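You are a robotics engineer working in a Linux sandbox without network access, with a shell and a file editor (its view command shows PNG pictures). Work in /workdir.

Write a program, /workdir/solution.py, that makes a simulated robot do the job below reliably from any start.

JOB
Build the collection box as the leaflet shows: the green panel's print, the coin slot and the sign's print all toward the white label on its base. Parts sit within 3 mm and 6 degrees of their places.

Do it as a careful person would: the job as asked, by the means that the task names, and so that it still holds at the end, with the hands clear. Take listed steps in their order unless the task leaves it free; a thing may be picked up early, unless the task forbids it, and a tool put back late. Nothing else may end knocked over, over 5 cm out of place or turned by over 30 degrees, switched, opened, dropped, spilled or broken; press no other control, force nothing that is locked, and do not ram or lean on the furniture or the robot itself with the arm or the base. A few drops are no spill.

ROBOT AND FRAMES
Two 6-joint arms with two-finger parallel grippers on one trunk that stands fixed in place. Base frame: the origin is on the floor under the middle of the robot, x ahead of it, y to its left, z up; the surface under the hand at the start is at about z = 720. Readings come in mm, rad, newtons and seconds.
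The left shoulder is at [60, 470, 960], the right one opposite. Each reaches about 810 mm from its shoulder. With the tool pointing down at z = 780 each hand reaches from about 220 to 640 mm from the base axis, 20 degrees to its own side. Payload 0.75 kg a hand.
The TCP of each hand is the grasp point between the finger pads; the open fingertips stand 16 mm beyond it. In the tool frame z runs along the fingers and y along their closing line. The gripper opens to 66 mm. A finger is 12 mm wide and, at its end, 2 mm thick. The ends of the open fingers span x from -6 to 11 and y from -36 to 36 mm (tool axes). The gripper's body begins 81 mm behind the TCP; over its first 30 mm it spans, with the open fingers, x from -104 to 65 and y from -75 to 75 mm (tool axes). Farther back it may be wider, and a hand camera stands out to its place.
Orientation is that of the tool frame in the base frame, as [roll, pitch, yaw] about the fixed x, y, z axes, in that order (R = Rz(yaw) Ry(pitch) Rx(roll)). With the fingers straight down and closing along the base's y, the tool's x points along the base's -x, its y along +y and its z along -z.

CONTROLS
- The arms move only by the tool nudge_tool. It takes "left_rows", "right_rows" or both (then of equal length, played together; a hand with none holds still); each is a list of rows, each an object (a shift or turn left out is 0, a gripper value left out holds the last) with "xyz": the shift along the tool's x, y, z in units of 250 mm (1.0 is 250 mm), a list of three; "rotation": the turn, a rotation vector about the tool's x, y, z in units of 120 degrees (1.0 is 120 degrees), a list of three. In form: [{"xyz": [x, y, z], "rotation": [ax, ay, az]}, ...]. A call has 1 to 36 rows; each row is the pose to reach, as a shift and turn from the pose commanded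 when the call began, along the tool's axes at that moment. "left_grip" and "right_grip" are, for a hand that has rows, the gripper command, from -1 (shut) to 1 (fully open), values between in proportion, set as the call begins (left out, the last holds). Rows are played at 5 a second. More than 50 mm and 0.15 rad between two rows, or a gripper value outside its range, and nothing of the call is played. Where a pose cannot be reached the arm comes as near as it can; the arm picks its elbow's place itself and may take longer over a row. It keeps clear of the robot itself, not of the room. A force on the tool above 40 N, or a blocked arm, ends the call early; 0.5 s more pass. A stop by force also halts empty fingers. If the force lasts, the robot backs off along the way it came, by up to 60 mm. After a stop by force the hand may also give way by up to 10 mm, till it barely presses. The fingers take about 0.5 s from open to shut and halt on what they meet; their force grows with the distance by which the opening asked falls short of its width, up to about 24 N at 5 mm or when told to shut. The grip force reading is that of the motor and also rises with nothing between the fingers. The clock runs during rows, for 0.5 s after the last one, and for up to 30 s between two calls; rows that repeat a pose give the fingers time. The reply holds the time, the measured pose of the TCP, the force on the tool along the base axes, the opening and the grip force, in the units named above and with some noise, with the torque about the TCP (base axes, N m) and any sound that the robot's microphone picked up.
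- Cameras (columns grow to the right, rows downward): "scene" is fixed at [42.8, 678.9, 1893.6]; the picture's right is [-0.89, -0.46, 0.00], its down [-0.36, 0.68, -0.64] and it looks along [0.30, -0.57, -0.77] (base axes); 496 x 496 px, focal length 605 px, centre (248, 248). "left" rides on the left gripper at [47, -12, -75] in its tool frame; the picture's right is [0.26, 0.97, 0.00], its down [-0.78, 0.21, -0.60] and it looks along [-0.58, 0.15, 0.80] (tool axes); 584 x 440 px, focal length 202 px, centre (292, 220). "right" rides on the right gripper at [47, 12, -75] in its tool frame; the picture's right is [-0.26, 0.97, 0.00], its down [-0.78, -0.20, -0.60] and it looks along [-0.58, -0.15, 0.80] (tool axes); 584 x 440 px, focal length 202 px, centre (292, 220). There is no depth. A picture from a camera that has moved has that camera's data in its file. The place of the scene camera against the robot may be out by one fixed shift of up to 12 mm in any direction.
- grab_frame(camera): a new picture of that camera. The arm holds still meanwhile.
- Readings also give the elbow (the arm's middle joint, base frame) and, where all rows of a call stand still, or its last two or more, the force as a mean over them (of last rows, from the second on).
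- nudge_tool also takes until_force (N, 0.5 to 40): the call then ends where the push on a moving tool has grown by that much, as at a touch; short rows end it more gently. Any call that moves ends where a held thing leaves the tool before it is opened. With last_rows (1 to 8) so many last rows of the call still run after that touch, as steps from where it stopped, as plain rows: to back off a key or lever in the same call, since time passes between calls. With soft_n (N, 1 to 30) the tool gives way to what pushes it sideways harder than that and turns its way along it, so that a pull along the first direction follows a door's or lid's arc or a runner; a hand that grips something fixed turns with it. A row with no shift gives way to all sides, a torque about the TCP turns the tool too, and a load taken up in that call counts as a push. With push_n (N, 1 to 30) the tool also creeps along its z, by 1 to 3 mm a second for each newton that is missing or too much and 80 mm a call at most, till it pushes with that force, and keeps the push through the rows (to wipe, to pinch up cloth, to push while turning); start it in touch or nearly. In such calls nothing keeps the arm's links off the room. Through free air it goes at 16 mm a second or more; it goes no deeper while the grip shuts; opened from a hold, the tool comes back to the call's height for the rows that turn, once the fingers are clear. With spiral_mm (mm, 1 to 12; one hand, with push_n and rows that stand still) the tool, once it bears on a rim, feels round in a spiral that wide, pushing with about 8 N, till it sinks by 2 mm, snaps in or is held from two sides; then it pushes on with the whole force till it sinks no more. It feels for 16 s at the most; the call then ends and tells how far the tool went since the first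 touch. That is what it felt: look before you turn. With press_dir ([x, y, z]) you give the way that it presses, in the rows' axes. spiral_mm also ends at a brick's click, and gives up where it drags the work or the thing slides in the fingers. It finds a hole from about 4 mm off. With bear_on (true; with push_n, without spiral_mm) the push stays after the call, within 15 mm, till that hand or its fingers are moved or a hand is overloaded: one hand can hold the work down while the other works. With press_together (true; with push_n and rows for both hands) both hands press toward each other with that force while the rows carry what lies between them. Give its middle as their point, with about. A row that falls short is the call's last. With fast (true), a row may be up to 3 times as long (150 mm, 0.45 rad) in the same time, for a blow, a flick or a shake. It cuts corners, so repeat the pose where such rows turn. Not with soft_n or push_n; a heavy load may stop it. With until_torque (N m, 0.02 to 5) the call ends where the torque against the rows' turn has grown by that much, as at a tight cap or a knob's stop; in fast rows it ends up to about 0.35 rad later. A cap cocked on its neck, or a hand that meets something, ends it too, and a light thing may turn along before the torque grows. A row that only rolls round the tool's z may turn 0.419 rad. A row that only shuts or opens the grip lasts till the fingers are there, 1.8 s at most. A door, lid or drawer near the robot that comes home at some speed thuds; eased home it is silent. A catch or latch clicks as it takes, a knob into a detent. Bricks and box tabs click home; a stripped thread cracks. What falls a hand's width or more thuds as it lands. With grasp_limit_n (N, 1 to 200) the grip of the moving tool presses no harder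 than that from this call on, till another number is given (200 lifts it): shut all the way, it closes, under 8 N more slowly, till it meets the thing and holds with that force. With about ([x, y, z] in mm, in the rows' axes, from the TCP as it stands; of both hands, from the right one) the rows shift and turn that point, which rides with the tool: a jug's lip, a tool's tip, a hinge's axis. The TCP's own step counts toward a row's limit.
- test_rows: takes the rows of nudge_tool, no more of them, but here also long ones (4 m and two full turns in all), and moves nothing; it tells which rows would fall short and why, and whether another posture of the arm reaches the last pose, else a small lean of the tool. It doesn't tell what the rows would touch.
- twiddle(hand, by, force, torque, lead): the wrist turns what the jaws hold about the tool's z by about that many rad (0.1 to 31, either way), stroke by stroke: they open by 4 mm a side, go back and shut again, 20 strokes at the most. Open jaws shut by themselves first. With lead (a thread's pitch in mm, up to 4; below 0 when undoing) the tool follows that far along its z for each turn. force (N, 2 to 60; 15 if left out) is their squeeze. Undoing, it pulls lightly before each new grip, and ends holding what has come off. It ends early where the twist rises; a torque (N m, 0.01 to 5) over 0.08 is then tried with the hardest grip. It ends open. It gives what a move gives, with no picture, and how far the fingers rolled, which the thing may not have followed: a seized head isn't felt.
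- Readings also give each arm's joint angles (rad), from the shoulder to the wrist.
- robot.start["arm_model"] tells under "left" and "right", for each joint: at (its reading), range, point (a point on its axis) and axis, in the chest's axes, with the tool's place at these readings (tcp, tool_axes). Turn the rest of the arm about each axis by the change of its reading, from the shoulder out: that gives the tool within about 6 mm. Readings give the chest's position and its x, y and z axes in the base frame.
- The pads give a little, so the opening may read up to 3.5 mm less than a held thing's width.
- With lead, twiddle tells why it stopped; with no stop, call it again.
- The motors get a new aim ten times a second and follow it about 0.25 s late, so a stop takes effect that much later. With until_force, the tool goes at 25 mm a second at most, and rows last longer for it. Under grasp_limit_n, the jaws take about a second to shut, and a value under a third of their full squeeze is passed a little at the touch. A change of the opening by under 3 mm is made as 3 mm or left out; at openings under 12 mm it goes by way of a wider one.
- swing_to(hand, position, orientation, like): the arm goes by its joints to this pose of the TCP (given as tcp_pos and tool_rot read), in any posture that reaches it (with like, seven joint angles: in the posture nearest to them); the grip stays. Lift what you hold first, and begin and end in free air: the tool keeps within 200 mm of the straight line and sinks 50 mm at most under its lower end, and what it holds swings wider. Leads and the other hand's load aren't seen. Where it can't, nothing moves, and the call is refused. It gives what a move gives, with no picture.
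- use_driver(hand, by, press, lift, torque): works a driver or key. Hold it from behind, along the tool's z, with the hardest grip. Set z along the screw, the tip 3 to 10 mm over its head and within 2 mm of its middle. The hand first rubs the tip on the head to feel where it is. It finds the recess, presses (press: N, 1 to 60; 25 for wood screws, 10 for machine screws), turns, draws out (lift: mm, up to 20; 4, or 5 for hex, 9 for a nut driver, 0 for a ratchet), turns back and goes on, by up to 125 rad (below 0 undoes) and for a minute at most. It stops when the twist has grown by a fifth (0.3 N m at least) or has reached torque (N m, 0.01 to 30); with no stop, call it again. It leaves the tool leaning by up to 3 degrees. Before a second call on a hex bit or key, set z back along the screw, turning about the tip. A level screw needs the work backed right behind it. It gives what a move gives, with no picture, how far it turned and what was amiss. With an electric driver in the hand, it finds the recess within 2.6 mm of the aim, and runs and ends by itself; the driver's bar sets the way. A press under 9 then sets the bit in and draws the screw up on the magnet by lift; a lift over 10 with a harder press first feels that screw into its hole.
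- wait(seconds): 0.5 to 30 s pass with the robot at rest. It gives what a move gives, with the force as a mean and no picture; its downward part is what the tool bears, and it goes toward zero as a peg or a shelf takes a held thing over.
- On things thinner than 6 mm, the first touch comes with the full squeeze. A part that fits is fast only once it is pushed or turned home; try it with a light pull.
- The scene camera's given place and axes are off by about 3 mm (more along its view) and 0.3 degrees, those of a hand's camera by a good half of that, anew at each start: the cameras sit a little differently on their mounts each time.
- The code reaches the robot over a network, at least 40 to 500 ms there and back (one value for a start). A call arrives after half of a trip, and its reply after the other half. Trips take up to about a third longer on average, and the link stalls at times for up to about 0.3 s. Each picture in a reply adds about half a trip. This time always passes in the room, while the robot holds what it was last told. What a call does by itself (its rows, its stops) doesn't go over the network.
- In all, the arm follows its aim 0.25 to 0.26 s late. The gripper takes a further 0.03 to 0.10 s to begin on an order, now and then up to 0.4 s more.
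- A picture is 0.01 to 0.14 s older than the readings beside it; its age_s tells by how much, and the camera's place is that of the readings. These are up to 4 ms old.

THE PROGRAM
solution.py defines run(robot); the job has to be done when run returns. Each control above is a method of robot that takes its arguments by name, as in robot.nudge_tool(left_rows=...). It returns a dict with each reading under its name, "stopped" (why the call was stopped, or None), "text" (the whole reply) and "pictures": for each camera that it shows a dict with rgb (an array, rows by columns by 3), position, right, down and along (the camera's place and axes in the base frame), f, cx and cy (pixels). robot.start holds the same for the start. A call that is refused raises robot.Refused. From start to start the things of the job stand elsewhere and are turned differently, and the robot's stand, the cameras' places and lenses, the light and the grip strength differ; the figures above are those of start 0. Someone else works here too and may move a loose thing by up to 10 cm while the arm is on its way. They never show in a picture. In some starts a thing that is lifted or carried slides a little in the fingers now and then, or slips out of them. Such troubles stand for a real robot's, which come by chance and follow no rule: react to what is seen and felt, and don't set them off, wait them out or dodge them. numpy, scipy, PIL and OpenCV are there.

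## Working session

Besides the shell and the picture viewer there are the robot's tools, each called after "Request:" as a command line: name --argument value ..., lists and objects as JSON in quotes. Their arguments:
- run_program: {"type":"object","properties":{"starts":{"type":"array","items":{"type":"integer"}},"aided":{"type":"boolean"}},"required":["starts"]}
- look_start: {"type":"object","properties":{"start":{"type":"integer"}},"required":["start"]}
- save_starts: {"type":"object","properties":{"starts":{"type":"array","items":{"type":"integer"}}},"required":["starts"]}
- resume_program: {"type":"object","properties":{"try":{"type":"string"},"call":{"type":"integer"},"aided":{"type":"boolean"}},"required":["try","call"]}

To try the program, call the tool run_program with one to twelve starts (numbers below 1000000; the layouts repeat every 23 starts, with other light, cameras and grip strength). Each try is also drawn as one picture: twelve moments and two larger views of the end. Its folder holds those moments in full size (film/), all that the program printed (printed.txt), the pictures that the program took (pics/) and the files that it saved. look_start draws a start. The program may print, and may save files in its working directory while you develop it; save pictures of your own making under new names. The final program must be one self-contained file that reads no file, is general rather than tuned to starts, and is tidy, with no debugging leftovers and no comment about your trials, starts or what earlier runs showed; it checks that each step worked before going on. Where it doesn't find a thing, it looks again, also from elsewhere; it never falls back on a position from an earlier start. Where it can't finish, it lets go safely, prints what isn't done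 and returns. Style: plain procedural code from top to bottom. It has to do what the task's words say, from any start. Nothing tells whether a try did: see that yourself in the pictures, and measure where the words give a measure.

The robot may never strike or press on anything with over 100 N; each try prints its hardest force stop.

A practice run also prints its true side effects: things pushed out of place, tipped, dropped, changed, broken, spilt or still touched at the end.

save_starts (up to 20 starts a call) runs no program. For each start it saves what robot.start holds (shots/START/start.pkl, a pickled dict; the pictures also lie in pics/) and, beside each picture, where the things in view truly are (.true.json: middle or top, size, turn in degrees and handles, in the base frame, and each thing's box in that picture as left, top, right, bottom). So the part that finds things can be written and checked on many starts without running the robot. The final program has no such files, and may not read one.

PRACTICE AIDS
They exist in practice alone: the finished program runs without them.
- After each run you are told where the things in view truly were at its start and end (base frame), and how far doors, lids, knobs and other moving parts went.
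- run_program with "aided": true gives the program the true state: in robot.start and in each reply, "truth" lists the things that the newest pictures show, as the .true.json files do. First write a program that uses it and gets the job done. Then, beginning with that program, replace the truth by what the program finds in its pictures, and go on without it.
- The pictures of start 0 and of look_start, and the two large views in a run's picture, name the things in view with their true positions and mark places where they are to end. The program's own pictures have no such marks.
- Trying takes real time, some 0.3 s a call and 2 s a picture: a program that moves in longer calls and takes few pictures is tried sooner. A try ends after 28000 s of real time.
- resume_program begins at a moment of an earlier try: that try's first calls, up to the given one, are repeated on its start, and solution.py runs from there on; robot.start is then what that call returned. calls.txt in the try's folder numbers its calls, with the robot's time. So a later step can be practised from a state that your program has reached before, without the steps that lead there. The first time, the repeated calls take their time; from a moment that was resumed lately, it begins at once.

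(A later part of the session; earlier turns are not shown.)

Request:
run_program --starts '[104,205,204,217,220,221,222,233,235,236]' --aided true

```text
start 104: the program ran to its end; ended at 857 s after 545 calls; force stops 0; side effects: none; picture: runs/022_start104/film.png
truly, at the start (base frame, mm): collection box base middle [534.0, -26.0, 732.0], turned -97.0 degrees; grooved post middle [435.0, -224.0, 784.0], turned 82.0 degrees; grooved post middle [427.0, -283.0, 784.0], turned 172.0 degrees; grooved post middle [419.0, -343.0, 784.0], turned 82.0 degrees; grooved post middle [411.0, -402.0, 784.0], turned -8.0 degrees; front panel middle [529.0, -244.0, 775.0], turned -84.0 degrees; side pane middle [541.0, -367.0, 775.0], turned -84.0 degrees; back panel middle [619.0, -235.0, 775.0], turned -84.0 degrees; side pane middle [627.0, -359.0, 775.0], turned -84.0 degrees; slotted lid middle [515.0, 164.0, 738.0], turned -105.0 degrees; egg-shaped sign middle [380.0, 334.0, 776.0], turned -84.0 degrees; post block middle [423.0, -313.0, 733.0], turned -98.0 degrees; panel block middle [578.0, -301.0, 730.0], turned -84.0 degrees; cross arm middle [540.0, -550.0, 771.0], turned 0.0 degrees; branch stand middle [540.0, -550.0, 759.0], turned -90.0 degrees; candelabrum stem middle [470.0, -635.0, 772.0], turned -90.0 degrees
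truly, at the end (base frame, mm): collection box base middle [360.0, -49.0, 732.0], turned -92.0 degrees; grooved post middle [311.0, -96.0, 786.0], turned -1.0 degrees; grooved post middle [407.0, -99.0, 786.0], turned 88.0 degrees; grooved post middle [314.0, 0.0, 786.0], turned -92.0 degrees; front panel middle [310.0, -47.0, 793.0], turned -92.0 degrees; back panel middle [411.0, -51.0, 793.0], turned -92.0 degrees; side pane middle [359.0, -100.0, 793.0], turned -1.0 degrees; slotted lid middle [359.0, -49.0, 854.0], turned -92.0 degrees; egg-shaped sign middle [363.0, -49.0, 909.0], turned -91.0 degrees; post block middle [419.0, -314.0, 733.0], turned -98.0 degrees; sign block middle [385.0, 334.0, 729.0], turned -84.0 degrees; panel block middle [574.0, -301.0, 730.0], turned -85.0 degrees; cross arm middle [540.0, -550.0, 771.0], turned 0.0 degrees; branch stand middle [540.0, -550.0, 759.0], turned -90.0 degrees; candelabrum stem middle [470.0, -635.0, 772.0], turned -90.0 degrees
The collection box is built.

start 205: the program ran to its end; ended at 984 s after 507 calls; force stops 0; side effects: none; picture: runs/022_start205/film.png
truly, at the start (base frame, mm): collection box base middle [472.0, 7.0, 732.0], turned -121.0 degrees; grooved post middle [372.0, -216.0, 784.0], turned 93.0 degrees; grooved post middle [375.0, -276.0, 784.0], turned -177.0 degrees; grooved post middle [377.0, -336.0, 784.0], turned 93.0 degrees; grooved post middle [380.0, -396.0, 784.0], turned 3.0 degrees; front panel middle [499.0, -270.0, 775.0], turned -85.0 degrees; side pane middle [509.0, -393.0, 775.0], turned -85.0 degrees; back panel middle [588.0, -262.0, 775.0], turned -85.0 degrees; side pane middle [595.0, -386.0, 775.0], turned -85.0 degrees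; slotted lid middle [476.0, 208.0, 738.0], turned -95.0 degrees; egg-shaped sign middle [451.0, 374.0, 776.0], turned -117.0 degrees; post block middle [376.0, -306.0, 733.0], turned -87.0 degrees; panel block middle [547.0, -328.0, 730.0], turned -85.0 degrees; cross arm middle [540.0, -550.0, 771.0], turned 0.0 degrees; branch stand middle [540.0, -550.0, 759.0], turned -90.0 degrees; candelabrum stem middle [470.0, -635.0, 772.0], turned -90.0 degrees
truly, at the end (base frame, mm): collection box base middle [366.0, -26.0, 732.0], turned -98.0 degrees; grooved post middle [312.0, -67.0, 786.0], turned -8.0 degrees; grooved post middle [407.0, -80.0, 786.0], turned 83.0 degrees; grooved post middle [325.0, 28.0, 786.0], turned -97.0 degrees; grooved post middle [420.0, 15.0, 786.0], turned 173.0 degrees; front panel middle [316.0, -19.0, 793.0], turned -98.0 degrees; side pane middle [372.0, 24.0, 793.0], turned -8.0 degrees; side pane middle [359.0, -76.0, 793.0], turned -8.0 degrees; slotted lid middle [366.0, -25.0, 854.0], turned -97.0 degrees; egg-shaped sign middle [371.0, -26.0, 909.0], turned -97.0 degrees; post block middle [372.0, -309.0, 733.0], turned -88.0 degrees; sign block middle [452.0, 373.0, 729.0], turned -117.0 degrees; panel block middle [544.0, -328.0, 730.0], turned -86.0 degrees; cross arm middle [540.0, -550.0, 771.0], turned 0.0 degrees; branch stand middle [540.0, -550.0, 759.0], turned -90.0 degrees; candelabrum stem middle [470.0, -635.0, 772.0], turned -90.0 degrees
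The collection box is built.

start 204: the program ran to its end; ended at 816 s after 524 calls; force stops 0; side effects: none; picture: runs/022_start204/film.png
truly, at the start (base frame, mm): collection box base middle [453.0, -20.0, 732.0], turned -94.0 degrees; grooved post middle [320.0, -259.0, 784.0], turned 81.0 degrees; grooved post middle [311.0, -318.0, 784.0], turned 171.0 degrees; grooved post middle [302.0, -377.0, 784.0], turned 81.0 degrees; grooved post middle [293.0, -436.0, 784.0], turned -9.0 degrees; front panel middle [447.0, -289.0, 775.0], turned -84.0 degrees; side pane middle [459.0, -412.0, 775.0], turned -84.0 degrees; back panel middle [536.0, -280.0, 775.0], turned -84.0 degrees; side pane middle [545.0, -404.0, 775.0], turned -84.0 degrees; slotted lid middle [436.0, 155.0, 738.0], turned -98.0 degrees; egg-shaped sign middle [529.0, 312.0, 776.0], turned -114.0 degrees; post block middle [306.0, -348.0, 733.0], turned -99.0 degrees; panel block middle [496.0, -346.0, 730.0], turned -84.0 degrees; cross arm middle [490.0, -600.0, 771.0], turned 0.0 degrees; branch stand middle [490.0, -600.0, 759.0], turned -90.0 degrees; rooster cart leaflet middle [721.0, -270.0, 853.0], turned 90.0 degrees
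truly, at the end (base frame, mm): collection box base middle [364.0, -40.0, 732.0], turned -92.0 degrees; grooved post middle [314.0, -86.0, 786.0], turned -2.0 degrees; grooved post middle [410.0, -90.0, 786.0], turned 88.0 degrees; front panel middle [313.0, -38.0, 793.0], turned -92.0 degrees; back panel middle [414.0, -42.0, 793.0], turned -92.0 degrees; side pane middle [362.0, -90.0, 793.0], turned -2.0 degrees; slotted lid middle [363.0, -39.0, 854.0], turned -92.0 degrees; egg-shaped sign middle [367.0, -40.0, 909.0], turned -92.0 degrees; post block middle [304.0, -351.0, 733.0], turned -99.0 degrees; panel block middle [494.0, -346.0, 730.0], turned -84.0 degrees; sign block middle [528.0, 312.0, 729.0], turned -114.0 degrees; cross arm middle [490.0, -600.0, 771.0], turned 0.0 degrees; branch stand middle [490.0, -600.0, 759.0], turned -90.0 degrees; collection box leaflet middle [695.0, 175.0, 853.0], turned -88.0 degrees
The collection box is built.

start 217: the program ran to its end; ended at 687 s after 486 calls; force stops 0; side effects: none; picture: runs/022_start217/film.png
truly, at the start (base frame, mm): collection box base middle [427.0, -54.0, 732.0], turned -74.0 degrees; grooved post middle [290.0, -225.0, 784.0], turned 103.0 degrees; grooved post middle [304.0, -284.0, 784.0], turned -167.0 degrees; grooved post middle [317.0, -342.0, 784.0], turned 103.0 degrees; grooved post middle [331.0, -401.0, 784.0], turned 13.0 degrees; front panel middle [474.0, -243.0, 775.0], turned -83.0 degrees; side pane middle [489.0, -367.0, 775.0], turned -83.0 degrees; back panel middle [563.0, -232.0, 775.0], turned -83.0 degrees; side pane middle [574.0, -356.0, 775.0], turned -83.0 degrees; slotted lid middle [415.0, 143.0, 738.0], turned -105.0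 degrees; egg-shaped sign middle [496.0, 323.0, 776.0], turned -121.0 degrees; post block middle [310.0, -313.0, 733.0], turned -77.0 degrees; panel block middle [524.0, -300.0, 730.0], turned -83.0 degrees; cross arm middle [490.0, -600.0, 771.0], turned 0.0 degrees; branch stand middle [490.0, -600.0, 759.0], turned -90.0 degrees; sign block middle [498.0, 321.0, 729.0], turned -121.0 degrees
truly, at the end (base frame, mm): collection box base middle [367.0, -47.0, 732.0], turned -93.0 degrees; grooved post middle [317.0, -92.0, 786.0], turned -2.0 degrees; grooved post middle [413.0, -97.0, 786.0], turned 87.0 degrees; grooved post middle [321.0, 3.0, 786.0], turned -93.0 degrees; grooved post middle [417.0, -1.0, 786.0], turned 177.0 degrees; front panel middle [316.0, -45.0, 793.0], turned -92.0 degrees; side pane middle [369.0, 4.0, 793.0], turned -3.0 degrees; back panel middle [418.0, -49.0, 793.0], turned -93.0 degrees; side pane middle [365.0, -97.0, 793.0], turned -2.0 degrees; slotted lid middle [367.0, -46.0, 854.0], turned -92.0 degrees; egg-shaped sign middle [371.0, -46.0, 909.0], turned -92.0 degrees; post block middle [312.0, -312.0, 733.0], turned -78.0 degrees; sign block middle [496.0, 322.0, 729.0], turned -121.0 degrees; panel block middle [519.0, -301.0, 730.0], turned -83.0 degrees; cross arm middle [490.0, -600.0, 771.0], turned 0.0 degrees; branch stand middle [490.0, -600.0, 759.0], turned -90.0 degrees
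The collection box is built.

start 220: the program ran to its end; ended at 818 s after 467 calls; force stops 0; side effects: none; picture: runs/022_start220/film.png
truly, at the start (base frame, mm): collection box base middle [492.0, -35.0, 732.0], turned -91.0 degrees; grooved post middle [360.0, -235.0, 784.0], turned 105.0 degrees; grooved post middle [376.0, -293.0, 784.0], turned -165.0 degrees; grooved post middle [392.0, -351.0, 784.0], turned 105.0 degrees; grooved post middle [408.0, -408.0, 784.0], turned 15.0 degrees; front panel middle [515.0, -234.0, 775.0], turned -94.0 degrees; side pane middle [507.0, -357.0, 775.0], turned -94.0 degrees; back panel middle [605.0, -239.0, 775.0], turned -94.0 degrees; side pane middle [593.0, -363.0, 775.0], turned -94.0 degrees; slotted lid middle [431.0, 177.0, 738.0], turned -122.0 degrees; egg-shaped sign middle [404.0, 337.0, 776.0], turned -106.0 degrees; post block middle [384.0, -322.0, 733.0], turned -75.0 degrees; panel block middle [554.0, -298.0, 730.0], turned -94.0 degrees; cross arm middle [540.0, -550.0, 771.0], turned 0.0 degrees; branch stand middle [540.0, -550.0, 759.0], turned -90.0 degrees; candelabrum stem middle [470.0, -635.0, 772.0], turned -90.0 degrees
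truly, at the end (base frame, mm): collection box base middle [357.0, -49.0, 732.0], turned -93.0 degrees; grooved post middle [307.0, -95.0, 786.0], turned -3.0 degrees; grooved post middle [403.0, -99.0, 786.0], turned 87.0 degrees; grooved post middle [407.0, -4.0, 786.0], turned 177.0 degrees; front panel middle [306.0, -46.0, 793.0], turned -93.0 degrees; side pane middle [359.0, 1.0, 793.0], turned -3.0 degrees; back panel middle [408.0, -52.0, 793.0], turned -93.0 degrees; side pane middle [354.0, -99.0, 793.0], turned -3.0 degrees; slotted lid middle [356.0, -48.0, 854.0], turned -93.0 degrees; egg-shaped sign middle [362.0, -48.0, 909.0], turned -93.0 degrees; post block middle [380.0, -323.0, 733.0], turned -76.0 degrees; sign block middle [404.0, 336.0, 729.0], turned -107.0 degrees; panel block middle [550.0, -299.0, 730.0], turned -93.0 degrees; cross arm middle [540.0, -550.0, 771.0], turned 0.0 degrees; branch stand middle [540.0, -550.0, 759.0], turned -90.0 degrees; candelabrum stem middle [470.0, -635.0, 772.0], turned -90.0 degrees
The collection box is built.

start 221: the program ran to its end; ended at 755 s after 445 calls; force stops 0; side effects: alms front on the floor; picture: runs/022_start221/film.png
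truly, at the start (base frame, mm): collection box base middle [511.0, -56.0, 732.0], turned -75.0 degrees; grooved post middle [351.0, -227.0, 784.0], turned 96.0 degrees; grooved post middle [357.0, -287.0, 784.0], turned -174.0 degrees; grooved post middle [363.0, -346.0, 784.0], turned 96.0 degrees; grooved post middle [369.0, -406.0, 784.0], turned 6.0 degrees; front panel middle [502.0, -301.0, 775.0], turned -80.0 degrees; side pane middle [523.0, -423.0, 775.0], turned -80.0 degrees; back panel middle [590.0, -285.0, 775.0], turned -80.0 degrees; side pane middle [608.0, -408.0, 775.0], turned -80.0 degrees; slotted lid middle [442.0, 145.0, 738.0], turned -109.0 degrees; egg-shaped sign middle [450.0, 310.0, 776.0], turned -68.0 degrees; post block middle [360.0, -317.0, 733.0], turned -84.0 degrees; panel block middle [555.0, -355.0, 730.0], turned -80.0 degrees; cross arm middle [540.0, -600.0, 771.0], turned 0.0 degrees; branch stand middle [540.0, -600.0, 759.0], turned -90.0 degrees; sign block middle [452.0, 311.0, 729.0], turned -68.0 degrees
truly, at the end (base frame, mm): collection box base middle [355.0, -27.0, 732.0], turned -98.0 degrees; grooved post middle [302.0, -69.0, 786.0], turned -9.0 degrees; grooved post middle [397.0, -81.0, 786.0], turned 82.0 degrees; grooved post middle [314.0, 26.0, 786.0], turned -98.0 degrees; grooved post middle [410.0, 14.0, 786.0], turned 172.0 degrees; front panel middle [-160.0, -614.0, 1.0], turned 58.0 degrees; side pane middle [363.0, 23.0, 793.0], turned -8.0 degrees; back panel middle [406.0, -34.0, 793.0], turned -98.0 degrees; side pane middle [350.0, -78.0, 793.0], turned -7.0 degrees; slotted lid middle [442.0, 145.0, 738.0], turned -109.0 degrees; egg-shaped sign middle [450.0, 310.0, 776.0], turned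 -68.0 degrees; sign block middle [452.0, 311.0, 729.0], turned -68.0 degrees; post block middle [360.0, -317.0, 733.0], turned -84.0 degrees
Not done: front panel, lid, sign

start 222: the program ran to its end; ended at 789 s after 560 calls; force stops 0; side effects: none; picture: runs/022_start222/film.png
truly, at the start (base frame, mm): collection box base middle [474.0, -19.0, 732.0], turned -61.0 degrees; grooved post middle [450.0, -246.0, 784.0], turned 82.0 degrees; grooved post middle [442.0, -306.0, 784.0], turned 172.0 degrees; grooved post middle [433.0, -365.0, 784.0], turned 82.0 degrees; grooved post middle [425.0, -425.0, 784.0], turned -8.0 degrees; front panel middle [529.0, -257.0, 775.0], turned -89.0 degrees; side pane middle [530.0, -381.0, 775.0], turned -89.0 degrees; back panel middle [619.0, -256.0, 775.0], turned -89.0 degrees; side pane middle [616.0, -380.0, 775.0], turned -89.0 degrees; slotted lid middle [489.0, 200.0, 738.0], turned -79.0 degrees; egg-shaped sign middle [523.0, 345.0, 776.0], turned -76.0 degrees; post block middle [437.0, -336.0, 733.0], turned -98.0 degrees; panel block middle [573.0, -318.0, 730.0], turned -89.0 degrees; cross arm middle [540.0, -550.0, 771.0], turned 0.0 degrees; branch stand middle [540.0, -550.0, 759.0], turned -90.0 degrees
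truly, at the end (base frame, mm): collection box base middle [358.0, -37.0, 732.0], turned -83.0 degrees; grooved post middle [317.0, -90.0, 786.0], turned 7.0 degrees; grooved post middle [412.0, -78.0, 786.0], turned 97.0 degrees; grooved post middle [305.0, 5.0, 786.0], turned -83.0 degrees; grooved post middle [400.0, 17.0, 786.0], turned -173.0 degrees; side pane middle [352.0, 13.0, 793.0], turned 7.0 degrees; back panel middle [408.0, -30.0, 793.0], turned -83.0 degrees; side pane middle [365.0, -87.0, 793.0], turned 8.0 degrees; slotted lid middle [359.0, -37.0, 854.0], turned -83.0 degrees; egg-shaped sign middle [363.0, -36.0, 909.0], turned -83.0 degrees; post block middle [435.0, -337.0, 733.0], turned -98.0 degrees; sign block middle [526.0, 346.0, 729.0], turned -76.0 degrees; panel block middle [572.0, -318.0, 730.0], turned -89.0 degrees; cross arm middle [540.0, -550.0, 771.0], turned 0.0 degrees; branch stand middle [540.0, -550.0, 759.0], turned -90.0 degrees; candelabrum stem middle [470.0, -635.0, 772.0], turned -90.0 degrees
The collection box is built.

start 233: the program ran to its end; ended at 893 s after 649 calls; force stops 0; side effects: none; picture: runs/022_start233/film.png
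truly, at the start (base frame, mm): collection box base middle [449.0, -66.0, 732.0], turned -69.0 degrees; grooved post middle [359.0, -291.0, 784.0], turned 88.0 degrees; grooved post middle [357.0, -351.0, 784.0], turned 178.0 degrees; grooved post middle [355.0, -411.0, 784.0], turned 88.0 degrees; grooved post middle [353.0, -471.0, 784.0], turned -2.0 degrees; front panel middle [463.0, -269.0, 775.0], turned -97.0 degrees; side pane middle [449.0, -392.0, 775.0], turned -97.0 degrees; back panel middle [552.0, -279.0, 775.0], turned -97.0 degrees; side pane middle [534.0, -402.0, 775.0], turned -97.0 degrees; slotted lid middle [370.0, 129.0, 738.0], turned -71.0 degrees; egg-shaped sign middle [501.0, 319.0, 776.0], turned -79.0 degrees; post block middle [356.0, -381.0, 733.0], turned -92.0 degrees; cross arm middle [490.0, -600.0, 771.0], turned 0.0 degrees; panel block middle [498.0, -335.0, 730.0], turned -97.0 degrees; branch stand middle [490.0, -600.0, 759.0], turned -90.0 degrees; candelabrum stem middle [420.0, -685.0, 772.0], turned -90.0 degrees
truly, at the end (base frame, mm): collection box base middle [347.0, -46.0, 732.0], turned -76.0 degrees; grooved post middle [313.0, -104.0, 786.0], turned 14.0 degrees; grooved post middle [406.0, -80.0, 786.0], turned 103.0 degrees; grooved post middle [289.0, -12.0, 786.0], turned -76.0 degrees; grooved post middle [382.0, 12.0, 786.0], turned -166.0 degrees; front panel middle [298.0, -58.0, 793.0], turned -76.0 degrees; side pane middle [334.0, 3.0, 793.0], turned 14.0 degrees; back panel middle [396.0, -34.0, 793.0], turned -75.0 degrees; side pane middle [361.0, -99.0, 793.0], turned 8.0 degrees; slotted lid middle [347.0, -47.0, 854.0], turned -76.0 degrees; egg-shaped sign middle [351.0, -46.0, 909.0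], turned -75.0 degrees; post block middle [354.0, -382.0, 733.0], turned -92.0 degrees; panel block middle [498.0, -336.0, 730.0], turned -97.0 degrees; sign block middle [503.0, 319.0, 729.0], turned -79.0 degrees; cross arm middle [490.0, -600.0, 771.0], turned 0.0 degrees; branch stand middle [490.0, -600.0, 759.0], turned -90.0 degrees
The collection box is built.

start 235: the program ran to its end; ended at 784 s after 479 calls; force stops 0; side effects: none; picture: runs/022_start235/film.png
truly, at the start (base frame, mm): collection box base middle [449.0, -89.0, 732.0], turned -104.0 degrees; grooved post middle [323.0, -239.0, 784.0], turned 107.0 degrees; grooved post middle [341.0, -296.0, 784.0], turned -163.0 degrees; grooved post middle [358.0, -354.0, 784.0], turned 107.0 degrees; grooved post middle [376.0, -411.0, 784.0], turned 17.0 degrees; front panel middle [481.0, -310.0, 775.0], turned -90.0 degrees; side pane middle [482.0, -434.0, 775.0], turned -90.0 degrees; back panel middle [571.0, -310.0, 775.0], turned -90.0 degrees; side pane middle [568.0, -434.0, 775.0], turned -90.0 degrees; slotted lid middle [459.0, 133.0, 738.0], turned -114.0 degrees; egg-shaped sign middle [514.0, 317.0, 776.0], turned -50.0 degrees; post block middle [350.0, -325.0, 733.0], turned -73.0 degrees; panel block middle [524.0, -372.0, 730.0], turned -90.0 degrees; cross arm middle [490.0, -600.0, 771.0], turned 0.0 degrees; branch stand middle [490.0, -600.0, 759.0], turned -90.0 degrees; sign block middle [516.0, 319.0, 729.0], turned -50.0 degrees
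truly, at the end (base frame, mm): collection box base middle [351.0, -45.0, 732.0], turned -92.0 degrees; grooved post middle [302.0, -92.0, 786.0], turned -1.0 degrees; grooved post middle [398.0, -95.0, 786.0], turned 88.0 degrees; grooved post middle [304.0, 4.0, 786.0], turned -92.0 degrees; front panel middle [301.0, -44.0, 793.0], turned -92.0 degrees; side pane middle [352.0, 5.0, 793.0], turned -1.0 degrees; back panel middle [401.0, -47.0, 793.0], turned -92.0 degrees; side pane middle [349.0, -96.0, 793.0], turned -2.0 degrees; slotted lid middle [351.0, -45.0, 854.0], turned -92.0 degrees; egg-shaped sign middle [354.0, -45.0, 909.0], turned -92.0 degrees; post block middle [352.0, -325.0, 733.0], turned -73.0 degrees; sign block middle [515.0, 319.0, 729.0], turned -50.0 degrees; panel block middle [522.0, -372.0, 730.0], turned -89.0 degrees; cross arm middle [490.0, -600.0, 771.0], turned 0.0 degrees; branch stand middle [490.0, -600.0, 759.0], turned -90.0 degrees; collection box leaflet middle [708.0, 192.0, 853.0], turned -90.0 degrees
The collection box is built.

start 236: the program ran to its end; ended at 786 s after 472 calls; force stops 0; side effects: none; picture: runs/022_start236/film.png
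truly, at the start (base frame, mm): collection box base middle [493.0, -11.0, 732.0], turned -110.0 degrees; grooved post middle [385.0, -235.0, 784.0], turned 112.0 degrees; grooved post middle [408.0, -291.0, 784.0], turned -158.0 degrees; grooved post middle [430.0, -346.0, 784.0], turned 112.0 degrees; grooved post middle [453.0, -402.0, 784.0], turned 22.0 degrees; front panel middle [528.0, -269.0, 775.0], turned -89.0 degrees; side pane middle [529.0, -393.0, 775.0], turned -89.0 degrees; back panel middle [618.0, -268.0, 775.0], turned -89.0 degrees; side pane middle [615.0, -392.0, 775.0], turned -89.0 degrees; slotted lid middle [513.0, 194.0, 738.0], turned -89.0 degrees; egg-shaped sign middle [407.0, 369.0, 776.0], turned -65.0 degrees; post block middle [419.0, -318.0, 733.0], turned -68.0 degrees; panel block middle [571.0, -331.0, 730.0], turned -89.0 degrees; cross arm middle [540.0, -550.0, 771.0], turned 0.0 degrees; branch stand middle [540.0, -550.0, 759.0], turned -90.0 degrees; candelabrum stem middle [470.0, -635.0, 772.0], turned -90.0 degrees
truly, at the end (base frame, mm): collection box base middle [357.0, -39.0, 732.0], turned -91.0 degrees; grooved post middle [309.0, -87.0, 786.0], turned 0.0 degrees; grooved post middle [405.0, -88.0, 786.0], turned 89.0 degrees; grooved post middle [310.0, 9.0, 786.0], turned -91.0 degrees; grooved post middle [406.0, 8.0, 786.0], turned 180.0 degrees; front panel middle [307.0, -39.0, 793.0], turned -90.0 degrees; side pane middle [357.0, 11.0, 793.0], turned -1.0 degrees; back panel middle [408.0, -40.0, 793.0], turned -90.0 degrees; side pane middle [357.0, -90.0, 793.0], turned 0.0 degrees; slotted lid middle [357.0, -38.0, 854.0], turned -90.0 degrees; egg-shaped sign middle [361.0, -38.0, 909.0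], turned -90.0 degrees; post block middle [417.0, -319.0, 733.0], turned -68.0 degrees; sign block middle [407.0, 370.0, 729.0], turned -65.0 degrees; panel block middle [568.0, -331.0, 730.0], turned -89.0 degrees; cross arm middle [540.0, -550.0, 771.0], turned 0.0 degrees; branch stand middle [540.0, -550.0, 759.0], turned -90.0 degrees
The collection box is built.
```

```bash
cd /workdir; python3 dev/sm.py 022
```

```text
022_start104 NO-base@3 NO-signblock@3 NO-postblock@8 NO-panelblock@8 drag-r refound-base@13 drag-r drag-r refound-base@45 drag-r | p1@72 h.. | p2@112 h.. | p3@156 h.. | p4@199 h.. | back@236 | back@237 | back@238 | back@240 !slid 3/4@261 h... | first@282 | first@289 | first@299 !slid 13/1@320 h... | second@341 h... pr0.85 | front@389 pr0.88 | front@402 h... | lid@450 h.... pr0.21 | sign@500 h... END@545
022_start204 NO-signblock@3 drag-r | p1@30 h.. | p2@70 h.. | p3@112 h.. | p4@158 h.. | back@194 h... | first@235 h... h... | second@297 h... pr0.92 | front@340 !slid 14/1@353 !slid 3/0@358 h... | lid@381 h... pr0.25 | sign@428 h !slid 3/1@458.... !nothome@473 | sign@474 h... END@524
022_start205 NO-panelblock@6 drag-l | p1@29 !slid 12/1@40 h.. | p2@69 h.. | p3@107 h.. | p4@151 h.. | back@187 h... | first@231 !slid 6/1@248 h... | second@273 h... pr0.88 | front@319 h... | lid@361 h.. h... pr0.24 | sign@421 h... !nothome@459 | sign@460 h... END@507
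022_start217 NO-panelblock@6 drag-r | p1@29 h.. | p2@68 h.. | p3@113 h.. | p4@152 h.. | back@189 h.. h.. h... | first@268 h... | second@311 h... pr0.88 | front@356 h... | lid@398 h... pr0.24 | sign@442 h... END@486
022_start220 NO-panelblock@6 drag-r | p1@36 h.. | p2@76 h... | p3@122 h.. | p4@161 h.. | back@198 h... | first@242 h.... | second@287 h... pr0.85 | front@334 h... | lid@377 h... pr0.24 | sign@423 h... END@467
022_start221 drag-r | p1@33 !slid 3/0@57 h.. | p2@78 h.. | p3@119 h.. | p4@159 h.. | back@197 h.... | first@244 h... | second@285 h... pr0.82 | front@336 !slid 14/6@349 h... !unseen 1.90@375 !unseen 1.80@379 !slid 2/12@385 !unseen 1.80@385 !slid 37/19@390 !unseen 1.80@390 !slid 38/19@395 !unseen 1.80@395 !slid 1/6@400 !unseen 1.80@400 !unseen 1.80@405 !unseen 1.80@409 !unseen 1.80@413 !slid 1/7@418 !unseen 1.80@418 !unseen 1.80@422 !unseen 1.80@426 !unseen 1.80@431 !slid 3/12@435 !unseen 1.80@435 !unseen 1.80@439 {444 None ['heard: thud, thud']} {445 None ['heard: thud']} END@445
022_start222 NO-signblock@3 NO-postblock@8 NO-panelblock@8 drag-r | p1@34 h.. | p2@75 h.. | p3@114 h.. | p4@153 h.. h.. | back@208 h... | first@255 h.... | second@300 h... pr0.87 | front@344 h... | lid@387 h.. h... pr0.35 | sign@452 h... !nothome@492 | sign@493 h... h... END@560
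022_start233 NO-signblock@3 NO-panelblock@8 drag-r | p1@34 h.. | p2@80 h.. | p3@124 h.. | p4@160 h.. | back@196 h.... | first@246 h... | second@287 h... !nothome@329 | second@330 h... pr0.86 | front@376 h... | lid@421 {438 stopped in row 6 (left hand): the held thing left the tool; the commanded} !lost 0.00@441 | lid@444 h.. h..... h.. h... h.... pr0.18 | sign@597 h.... END@649
022_start235 NO-signblock@3 drag-r | p1@34 !slid 10/3@46 h.. | p2@74 h.. | p3@120 !slid 13/4@134 h.. | p4@164 !slid 16/4@176 h.. | back@200 h.... | first@252 h... | second@296 h... pr0.90 | front@343 h... | lid@382 h.... pr0.25 | sign@437 !slid 3/1@453 h... END@479
022_start236 NO-panelblock@6 drag-l | p1@37 h.. | p2@76 h.. | p3@120 h.. | p4@167 h.. | back@202 h... | first@247 h... | second@292 h... pr0.86 | front@339 h... | lid@381 h.... pr0.26 | sign@429 h... END@472
```

```bash
cd /workdir && wc -l src/*.py && ls runs | tail -20
```

```text
  354 src/a_core.py
  261 src/b_vision.py
  102 src/c_motion.py
  531 src/d_job.py
 1248 total
019_start200
019_start205
019_start206
019_start208
019_start210
019_start212
019_start213
019_start215
020_start208
021_start210
022_start104
022_start204
022_start205
022_start217
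022_start220
022_start221
022_start222
022_start233
022_start235
022_start236
```

```bash
cd /workdir && cat src/a_core.py
```

```text
"""Builds the collection box: four posts, four panels, the lid and the sign on the base.

The hand cameras find each part by its colours and then fit its edges.  One Kalman filter
holds the poses of the parts together with the errors of the arms and the camera mounts.
Every part goes in corner first: it is set down tilted, slid against the sides of its seat,
stood upright and pressed home.  Lengths are in mm, and turns of frames in degrees.
"""
import cv2
import numpy as np
from scipy.spatial import ConvexHull, cKDTree

TABLE = 720.0
DEG = np.pi / 180
HANDS = ("left", "right")
JOINTS = [0, 1, 3, 4, 5, 6]                      # the joints that move, of the seven that are read
PLAY = np.array([4, 11, 7, 2, 2.5, 4.5]) / 1000  # rad by which friction lets each joint trail its aim
GIVE = np.array([7, 5, 5.4, 15, 12, 45]) / 1e6   # rad by which each joint gives way per N mm
SAG = 4.2e-5                                     # rad that a joint sinks per mm of lever arm
DOWN = np.diag([-1.0, 1, -1, 1])                 # the tool with its fingers straight down
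PINCH = np.array([3.5, 0, 16])                   # where the fingertips meet, in the tool frame

POSTS = ["post 1", "post 2", "post 3", "post 4"]
PANELS = ["back panel", "first pane", "second pane", "front panel"]
NODES = [*HANDS, "left camera", "right camera", "base", "post block", "panel block", "sign block",
         *POSTS, *PANELS, "lid", "sign"]

world = {}    # all that is known during a run; see begin()
chance = np.random.default_rng(0)


# ---------------------------------------------------------------- frames

def frame(shift=(0, 0, 0), turn=(0, 0, 0)):
    """The 4x4 pose of a shift and a rotation vector."""
    pose = np.eye(4)
    pose[:3, :3] = cv2.Rodrigues(np.array(turn, float) * DEG)[0]
    pose[:3, 3] = shift
    return pose


def level(x, y, z, yaw=0):
    return frame((x, y, z), (0, 0, yaw))


def inv(pose):
    return np.linalg.inv(pose)


def apply(pose, points):
    return np.asarray(points, float) @ pose[:3, :3].T + pose[:3, 3]


def turn_of(pose):
    return cv2.Rodrigues(pose[:3, :3].copy())[0].ravel() / DEG


def yaw_of(pose):
    return np.arctan2(pose[1, 0], pose[0, 0]) / DEG


def tilt_of(pose):
    return np.arccos(np.clip(pose[2, 2], -1, 1)) / DEG


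def skew(v):
    return np.array([[0, -v[2], v[1]], [v[2], 0, -v[0]], [-v[1], v[0], 0]])


def norm(v):
    return np.linalg.norm(v, axis=-1)


def between(a, b, share):
    """The pose at a share of the straight way from a to b."""
    step = inv(a) @ b
    return a @ frame(step[:3, 3] * share, turn_of(step) * share)


def raised(pose, height):
    return frame((0, 0, height)) @ pose


# ---------------------------------------------------------------- shapes
# A part's frame lies in the middle of its underside; its front faces its own -y.

def ring(outline, z, trim=1.0):
    """The edges of a level outline, a little short of its corners."""
    a = np.c_[outline, np.full(len(outline), z)]
    b = np.roll(a, -1, axis=0)
    step = (b - a) / norm(b - a)[:, None] * trim
    return list(np.stack([a + step, b - step], axis=1))


def oblong(half_x, half_y, x=0, y=0):
    return np.array([(-1, -1), (1, -1), (1, 1), (-1, 1)]) * (half_x, half_y) + (x, y)


def uprights(corners, z0, z1):
    return [[(x, y, z0 + 1), (x, y, z1 - 1)] for x, y in corners]


def box_edges(outline, z0, z1, trim=1.0):
    return ring(outline, z0, trim) + ring(outline, z1, trim) + uprights(outline, z0, z1)


def solid(points, grow=-0.15):
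    """The planes that bound the hull of the points."""
    return np.unique(ConvexHull(points).equations.round(5), axis=0) - (0, 0, 0, grow)


def block(outline, z0, z1, grow=-0.15):
    return solid([(x, y, z) for x, y in outline for z in (z0, z1)], grow)


def spots(xs, ys, z):
    return np.array([(x, y, z) for x in xs for y in ys], float)


def fringe(half_x, half_y, z):
    return np.vstack([spots(np.linspace(-half_x, half_x, 7), (-half_y, half_y), z),
                      spots((-half_x, half_x), np.linspace(-half_y, half_y, 7)[1:-1], z)])


def make_shapes():
    """For each kind of thing: its sharp edges, the solids that block the view, and its colours."""
    sockets = oblong(48, 48)
    sides = np.vstack([spots((-20, 0, 20), (66,), 24), spots((-66, 66), (-20, 0, 20), 24)])
    base = dict(
        edges=ring(oblong(72, 72), 24, 7)[1:] + [[(x, -72, 24), (2 * x, -72, 24)] for x in (-32.5, 32.5)]
        + ring(oblong(72, 72), 4, 7) + ring(oblong(30, 6.3, 0, -66.3), 24.5, 2)[1:]
        + [edge for x, y in sockets for edge in ring(oblong(10.35, 10.35, x, y), 24, 1.5)],
        solids=[block(oblong(72, 72), 4, 24)],
        colours=[("wood", np.vstack([sides, spots((-25, 0, 25), (-45, 0, 45), 24), spots((-66, 66), (-66, 66), 24)])),
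                 ("table", spots((-20, -10, 0, 10, 20), (-66,), 24)), ("table", fringe(84, 84, 16)),
                 ("hole", np.c_[sockets, np.full(4, 24)])])
    lid = dict(
        edges=ring(oblong(68, 68), 16.5, 7) + ring(oblong(68, 68), 0, 7)
        + ring(oblong(27.9, 10.9, 0, 3.8), 37, 2) + ring(oblong(18.7, 2.7, 0, 3.8), 37, 0.7)
        + ring(oblong(22.6, 3.5, 0, -29.6), 16.5, 1.5),
        solids=[block(oblong(68, 68), 0, 16.5), block(oblong(27.9, 10.9, 0, 3.8), 16.5, 37)],
        colours=[("wood", fringe(60, 60, 16)), ("wood", spots((-48, 48), (-48, 48), 16)), ("table", fringe(80, 80, 10)),
                 ("hole", spots((-16, -8, 0, 8, 16), (-29.6,), 16)), ("hole", spots((-12, -6, 0, 6, 12), (3.8,), 37))])
    grooved = np.array([(-10, -10), (10, -10), (10, -4.5), (5, -4.5), (5, -0.5), (10, -0.5), (10, 10),
                        (-0.5, 10), (-0.5, 5), (-4.5, 5), (-4.5, 10), (-10, 10)])
    post = dict(
        edges=ring(grooved, 116, 0.9) + ring(oblong(10, 10), 0) + uprights(grooved[[0, 1, 2, 5, 6, 7, 10, 11]], 0, 116),
        solids=[block(oblong(10, 10), 0, 116)], colours=[("post", spots((-3, 3), (-3, 3), 116))])
    panel = dict(edges=box_edges(oblong(42.5, 1.5), 0, 98), solids=[block(oblong(42.5, 1.5), 0, 98)], colours=[])
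    green = [("green", spots((-37, -33, 33, 37), (0,), 50)), ("green", spots((-36, -12, 12, 36), (0,), 90))]
    angle = np.linspace(-2.65, 2.65, 25)
    egg = np.c_[40.5 * np.sin(angle) * (1 - 0.14 * np.cos(angle)), 58 + 44 * np.cos(angle)]
    faces = [np.insert(egg, 1, y, axis=1) for y in (-2, 2)]
    sign = dict(
        edges=[edge for face in faces for edge in np.stack([face[:-1], face[1:]], axis=1)] + box_edges(oblong(18, 2), 0, 13)[:4]
        + uprights(oblong(18, 2), 0, 13),
        solids=[solid(np.vstack(faces)), block(oblong(18, 2), 0, 16)],
        colours=[("yellow", spots((-32, -24, 24, 32), (0,), 60))])
    post_block = dict(
        edges=box_edges(oblong(120, 25), 0, 26), solids=[block(oblong(120, 25), 0, 26)],
        colours=[("dark", spots(np.linspace(-112, 112, 9), (-17, 17), 26)), ("table", fringe(134, 39, 16))])
    panel_block = dict(
        edges=box_edges(oblong(120, 65), 0, 20), solids=[block(oblong(120, 65), 0, 20)],
        colours=[("dark", np.vstack([fringe(112, 57, 20), spots((0,), (-30, 0, 30), 20)])), ("table", fringe(134, 79, 12))])
    sign_block = dict(
        edges=box_edges(oblong(40, 25), 0, 18), solids=[block(oblong(40, 25), 0, 18)],
        colours=[("shade", spots((-33, -11, 11, 33), (-17, 17), 18)), ("table", fringe(52, 37, 12))])
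    shapes = {"base": base, "lid": lid, "sign": sign, "post block": post_block, "panel block": panel_block,
              "sign block": sign_block, **dict.fromkeys(POSTS, post), **dict.fromkeys(PANELS, panel),
              "front panel": dict(panel, colours=green)}
    return {name: dict(shape, edges=np.array(shape["edges"], float)) for name, shape in shapes.items()}


def make_finger():
    """The solids of the finger on the tool's +y side, from its inner face, with a margin."""
    wedge = [(8, 0, 16), (8, 2.4, 16), (-1.2, 0, 16), (-1.2, 2.4, 16),
             (17.7, 20.9, -30), (17.7, 4.5, -30), (-24, 6, -48), (-24, 28, -48)]
    barrel = [(11 + 13.5 * np.cos(a), y, -48.5 + 13.5 * np.sin(a)) for a in np.arange(-60, 91, 30) * DEG for y in (7.5, 29.5)]
    return [solid(wedge, 1.8), solid(barrel, 1.8), block(oblong(21, 10.5, -3, 18), -81, -48, 1.8)]


SHAPES = make_shapes()
FINGER = make_finger()
GRIPPER = block(oblong(89, 79, -20), -200, -72)    # the body above the fingers, with a margin

# Where each part stands in its holder, and how loosely.
STOCK = {name: ("post block", level(x, 0, 6), [0.4, 0.4, 0.2, 0.4, 0.4, 0.7]) for name, x in zip(POSTS, (-90, -30, 30, 90))}
STOCK.update({name: ("panel block", level(x, y, 6), [0.6, 0.6, 0.2, 2.2, 0.1, 0.4])
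              for name, (x, y) in zip(PANELS, [(-62, 44), (62, -44), (62, 44), (-62, -44)])})
NOWHERE = level(0, 0, -9999)    # the pose of a thing that has not been found
STOCK["sign"] = ("sign block", level(0, 0, 5), [0.6, 0.6, 0.2, 4, 0.3, 0.7])


# ---------------------------------------------------------------- the arms

def forward(hand, joints):
    """The tool's pose at these joint angles, and the twist of each joint."""
    model = world["model"][hand]
    pose, twists = world["chest"], []
    for angle, j in zip(joints, JOINTS):
        axis, point = np.array(model["axis"][j]) / norm(model["axis"][j]), np.array(model["point"][j])
        direction = pose[:3, :3] @ axis
        twists.append(np.r_[skew(apply(pose, point)) @ direction, direction])
        step = frame(turn=axis * (angle - model["at"][j]) / DEG)
        step[:3, 3] = point - step[:3, :3] @ point
        pose = pose @ step
    return pose @ world["tool"][hand], np.array(twists).T


def tool_rates(pose, twists):
    """How the TCP shifts and the tool turns with each joint."""
    return np.vstack([twists[:3] - skew(pose[:3, 3]) @ twists[3:], twists[3:]])


def solve(hand, pose, joints=None):
    """The joint angles for a tool pose, next to the given ones, and by how many mm they miss it."""
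    fresh = joints is None
    if fresh:
        x, y = pose[:2, 3] - 200 * pose[:2, 2] - apply(world["chest"], world["model"][hand]["point"][0])[:2]
        joints = np.array([np.arctan2(y, x), 0.4, 1.3, 0, 1.3, 0])
        joints[5] = turn_of(inv(forward(hand, joints)[0]) @ pose)[2] * DEG
    scale = np.array([1, 1, 1, 200, 200, 200])
    for _ in range(30):
        now, twists = forward(hand, joints)
        error = np.r_[pose[:3, 3] - now[:3, 3], turn_of(pose @ inv(now)) * DEG] * scale
        if norm(error) < 0.02:
            break
        rates = tool_rates(now, twists) * scale[:, None]
        step = np.linalg.solve(rates.T @ rates + 4 * np.eye(6), rates.T @ error)
        if joints[2] <= 0.3 and step[2] < 0:    # at full stretch
            rates[:, 2] = 0
            step = np.linalg.solve(rates.T @ rates + 4 * np.eye(6), rates.T @ error)
        joints = joints + step / max(1, abs(step).max() / 0.4)
        joints[2] = max(joints[2], 0.3)
    if fresh:
        joints[5] = (joints[5] + np.pi) % (2 * np.pi) - np.pi
    return joints, norm(error)


def room(hand, pose):
    """How far, in rad, the arm stays from its limits, full stretch and a straight wrist at this pose."""
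    joints, miss = solve(hand, pose)
    low, high = np.array(world["model"][hand]["range"])[JOINTS].T
    return min((joints - low).min(), (high - joints).min(), joints[2] - 0.35, joints[4] - 0.3) - miss / 50


def read_joints(hand):
    return np.array(world["reply"][hand + "_joint angles"])[JOINTS]


def gap(hand):
    return world["reply"][hand + "_finger_gap"]


def hand_solids(pose, opening):
    """The poses and solids of the two fingers and, last, of the gripper's body."""
    fingers = [(pose @ np.diag([1, side, 1, 1]) @ frame((0, opening / 2, 0)), FINGER) for side in (-1, 1)]
    return fingers + [(pose, [GRIPPER])]


# ---------------------------------------------------------------- the filter
# Every node has six unknown errors.  An arm's are the offsets of its joint readings;
# those of a camera or a thing are a small shift and turn against the node that carries it.

def slot(name):
    return slice(6 * NODES.index(name), 6 * NODES.index(name) + 6)


def where(name):
    if name in HANDS:
        return forward(name, read_joints(name) + world["offset"][name])[0]
    if name is None:
        return np.eye(4)
    return where(world["parent"][name]) @ world["pose"][name]


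def twists_of(name):
    """How the node moves with each of the filter's errors."""
    twists = np.zeros((6, 6 * len(NODES)))
    while name is not None and name not in HANDS:
        pose = where(name)
        axes = pose[:3, :3]
        twists[:, slot(name)] = np.block([[axes, skew(pose[:3, 3]) @ axes * DEG], [0 * axes, axes * DEG]])
        name = world["parent"][name]
    if name is not None:
        twists[:, slot(name)] = forward(name, read_joints(name) + world["offset"][name])[1] * DEG
    return twists


def loosen(name, spread, about=np.eye(4)):
    """Adds doubt about a node: shifts and turns along and about the axes of a frame in it."""
    axes = about[:3, :3]
    root = np.block([[axes, skew(about[:3, 3]) @ axes * DEG], [0 * axes, axes]]) * spread
    world["cov"][slot(name), slot(name)] += root @ root.T


def assume(name, parent, pose, spread):
    """Starts a node afresh, at a pose against its parent."""
    world["parent"][name], world["pose"][name] = parent, pose
    world["cov"][slot(name)] = 0
    world["cov"][:, slot(name)] = 0
    loosen(name, spread)


def hand_over(name, parent, spread):
    """From now on the thing rides with another node."""
    assume(name, parent, inv(where(parent)) @ where(name), spread)


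def correct(errors):
    for hand in HANDS:
        world["offset"][hand] = world["offset"][hand] + errors[slot(hand)] * DEG
    for name, pose in world["pose"].items():
        world["pose"][name] = pose @ frame(*errors[slot(name)].reshape(2, 3))


def remember():
    return {key: world[key].copy() for key in ("offset", "pose", "parent", "cov")}


def restore(memory):
    world.update({key: value.copy() for key, value in memory.items()})


def keep_best(tried):
    """Of (score, memory) pairs, restores the best and gives its score."""
    score, memory = max(tried, key=lambda entry: entry[0])
    restore(memory)
    return score


def camera_pose(picture):
    pose = frame(picture["position"])
    pose[:3, :3] = np.array([picture["right"], picture["down"], picture["along"]]).T
    return frame(pose[:3, 3], turn_of(pose))


def begin(robot):
    start = robot.start
    chest = frame(start["chest position"])
    chest[:3, :3] = np.array(start["chest axes"]).T
    world.clear()
    world.update(robot=robot, reply=start, model=start["arm_model"], chest=chest, tool={}, white={}, done=[],
                 aim={}, goal={}, drift={}, offset={}, pose={}, parent={}, cov=np.zeros((6 * len(NODES),) * 2))
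    for hand in HANDS:
        tool = frame(start["arm_model"][hand]["tcp"])
        tool[:3, :3] = np.array(start["arm_model"][hand]["tool_axes"]).T
        world["tool"][hand] = frame(tool[:3, 3], turn_of(tool))
        world["offset"][hand], world["drift"][hand] = np.zeros(6), np.zeros(6)
        take_up_aim(hand)
        loosen(hand, [1, 1.2, 1.5, 2, 2.5, 2.5])
        mount = inv(where(hand)) @ camera_pose(start["pictures"][hand])
        assume(hand + " camera", hand, mount, [1.3, 1.3, 1.3, 0.25, 0.25, 0.25])
    for name in SHAPES:
        assume(name, *STOCK.get(name, (None, NOWHERE, np.zeros(6))))
```

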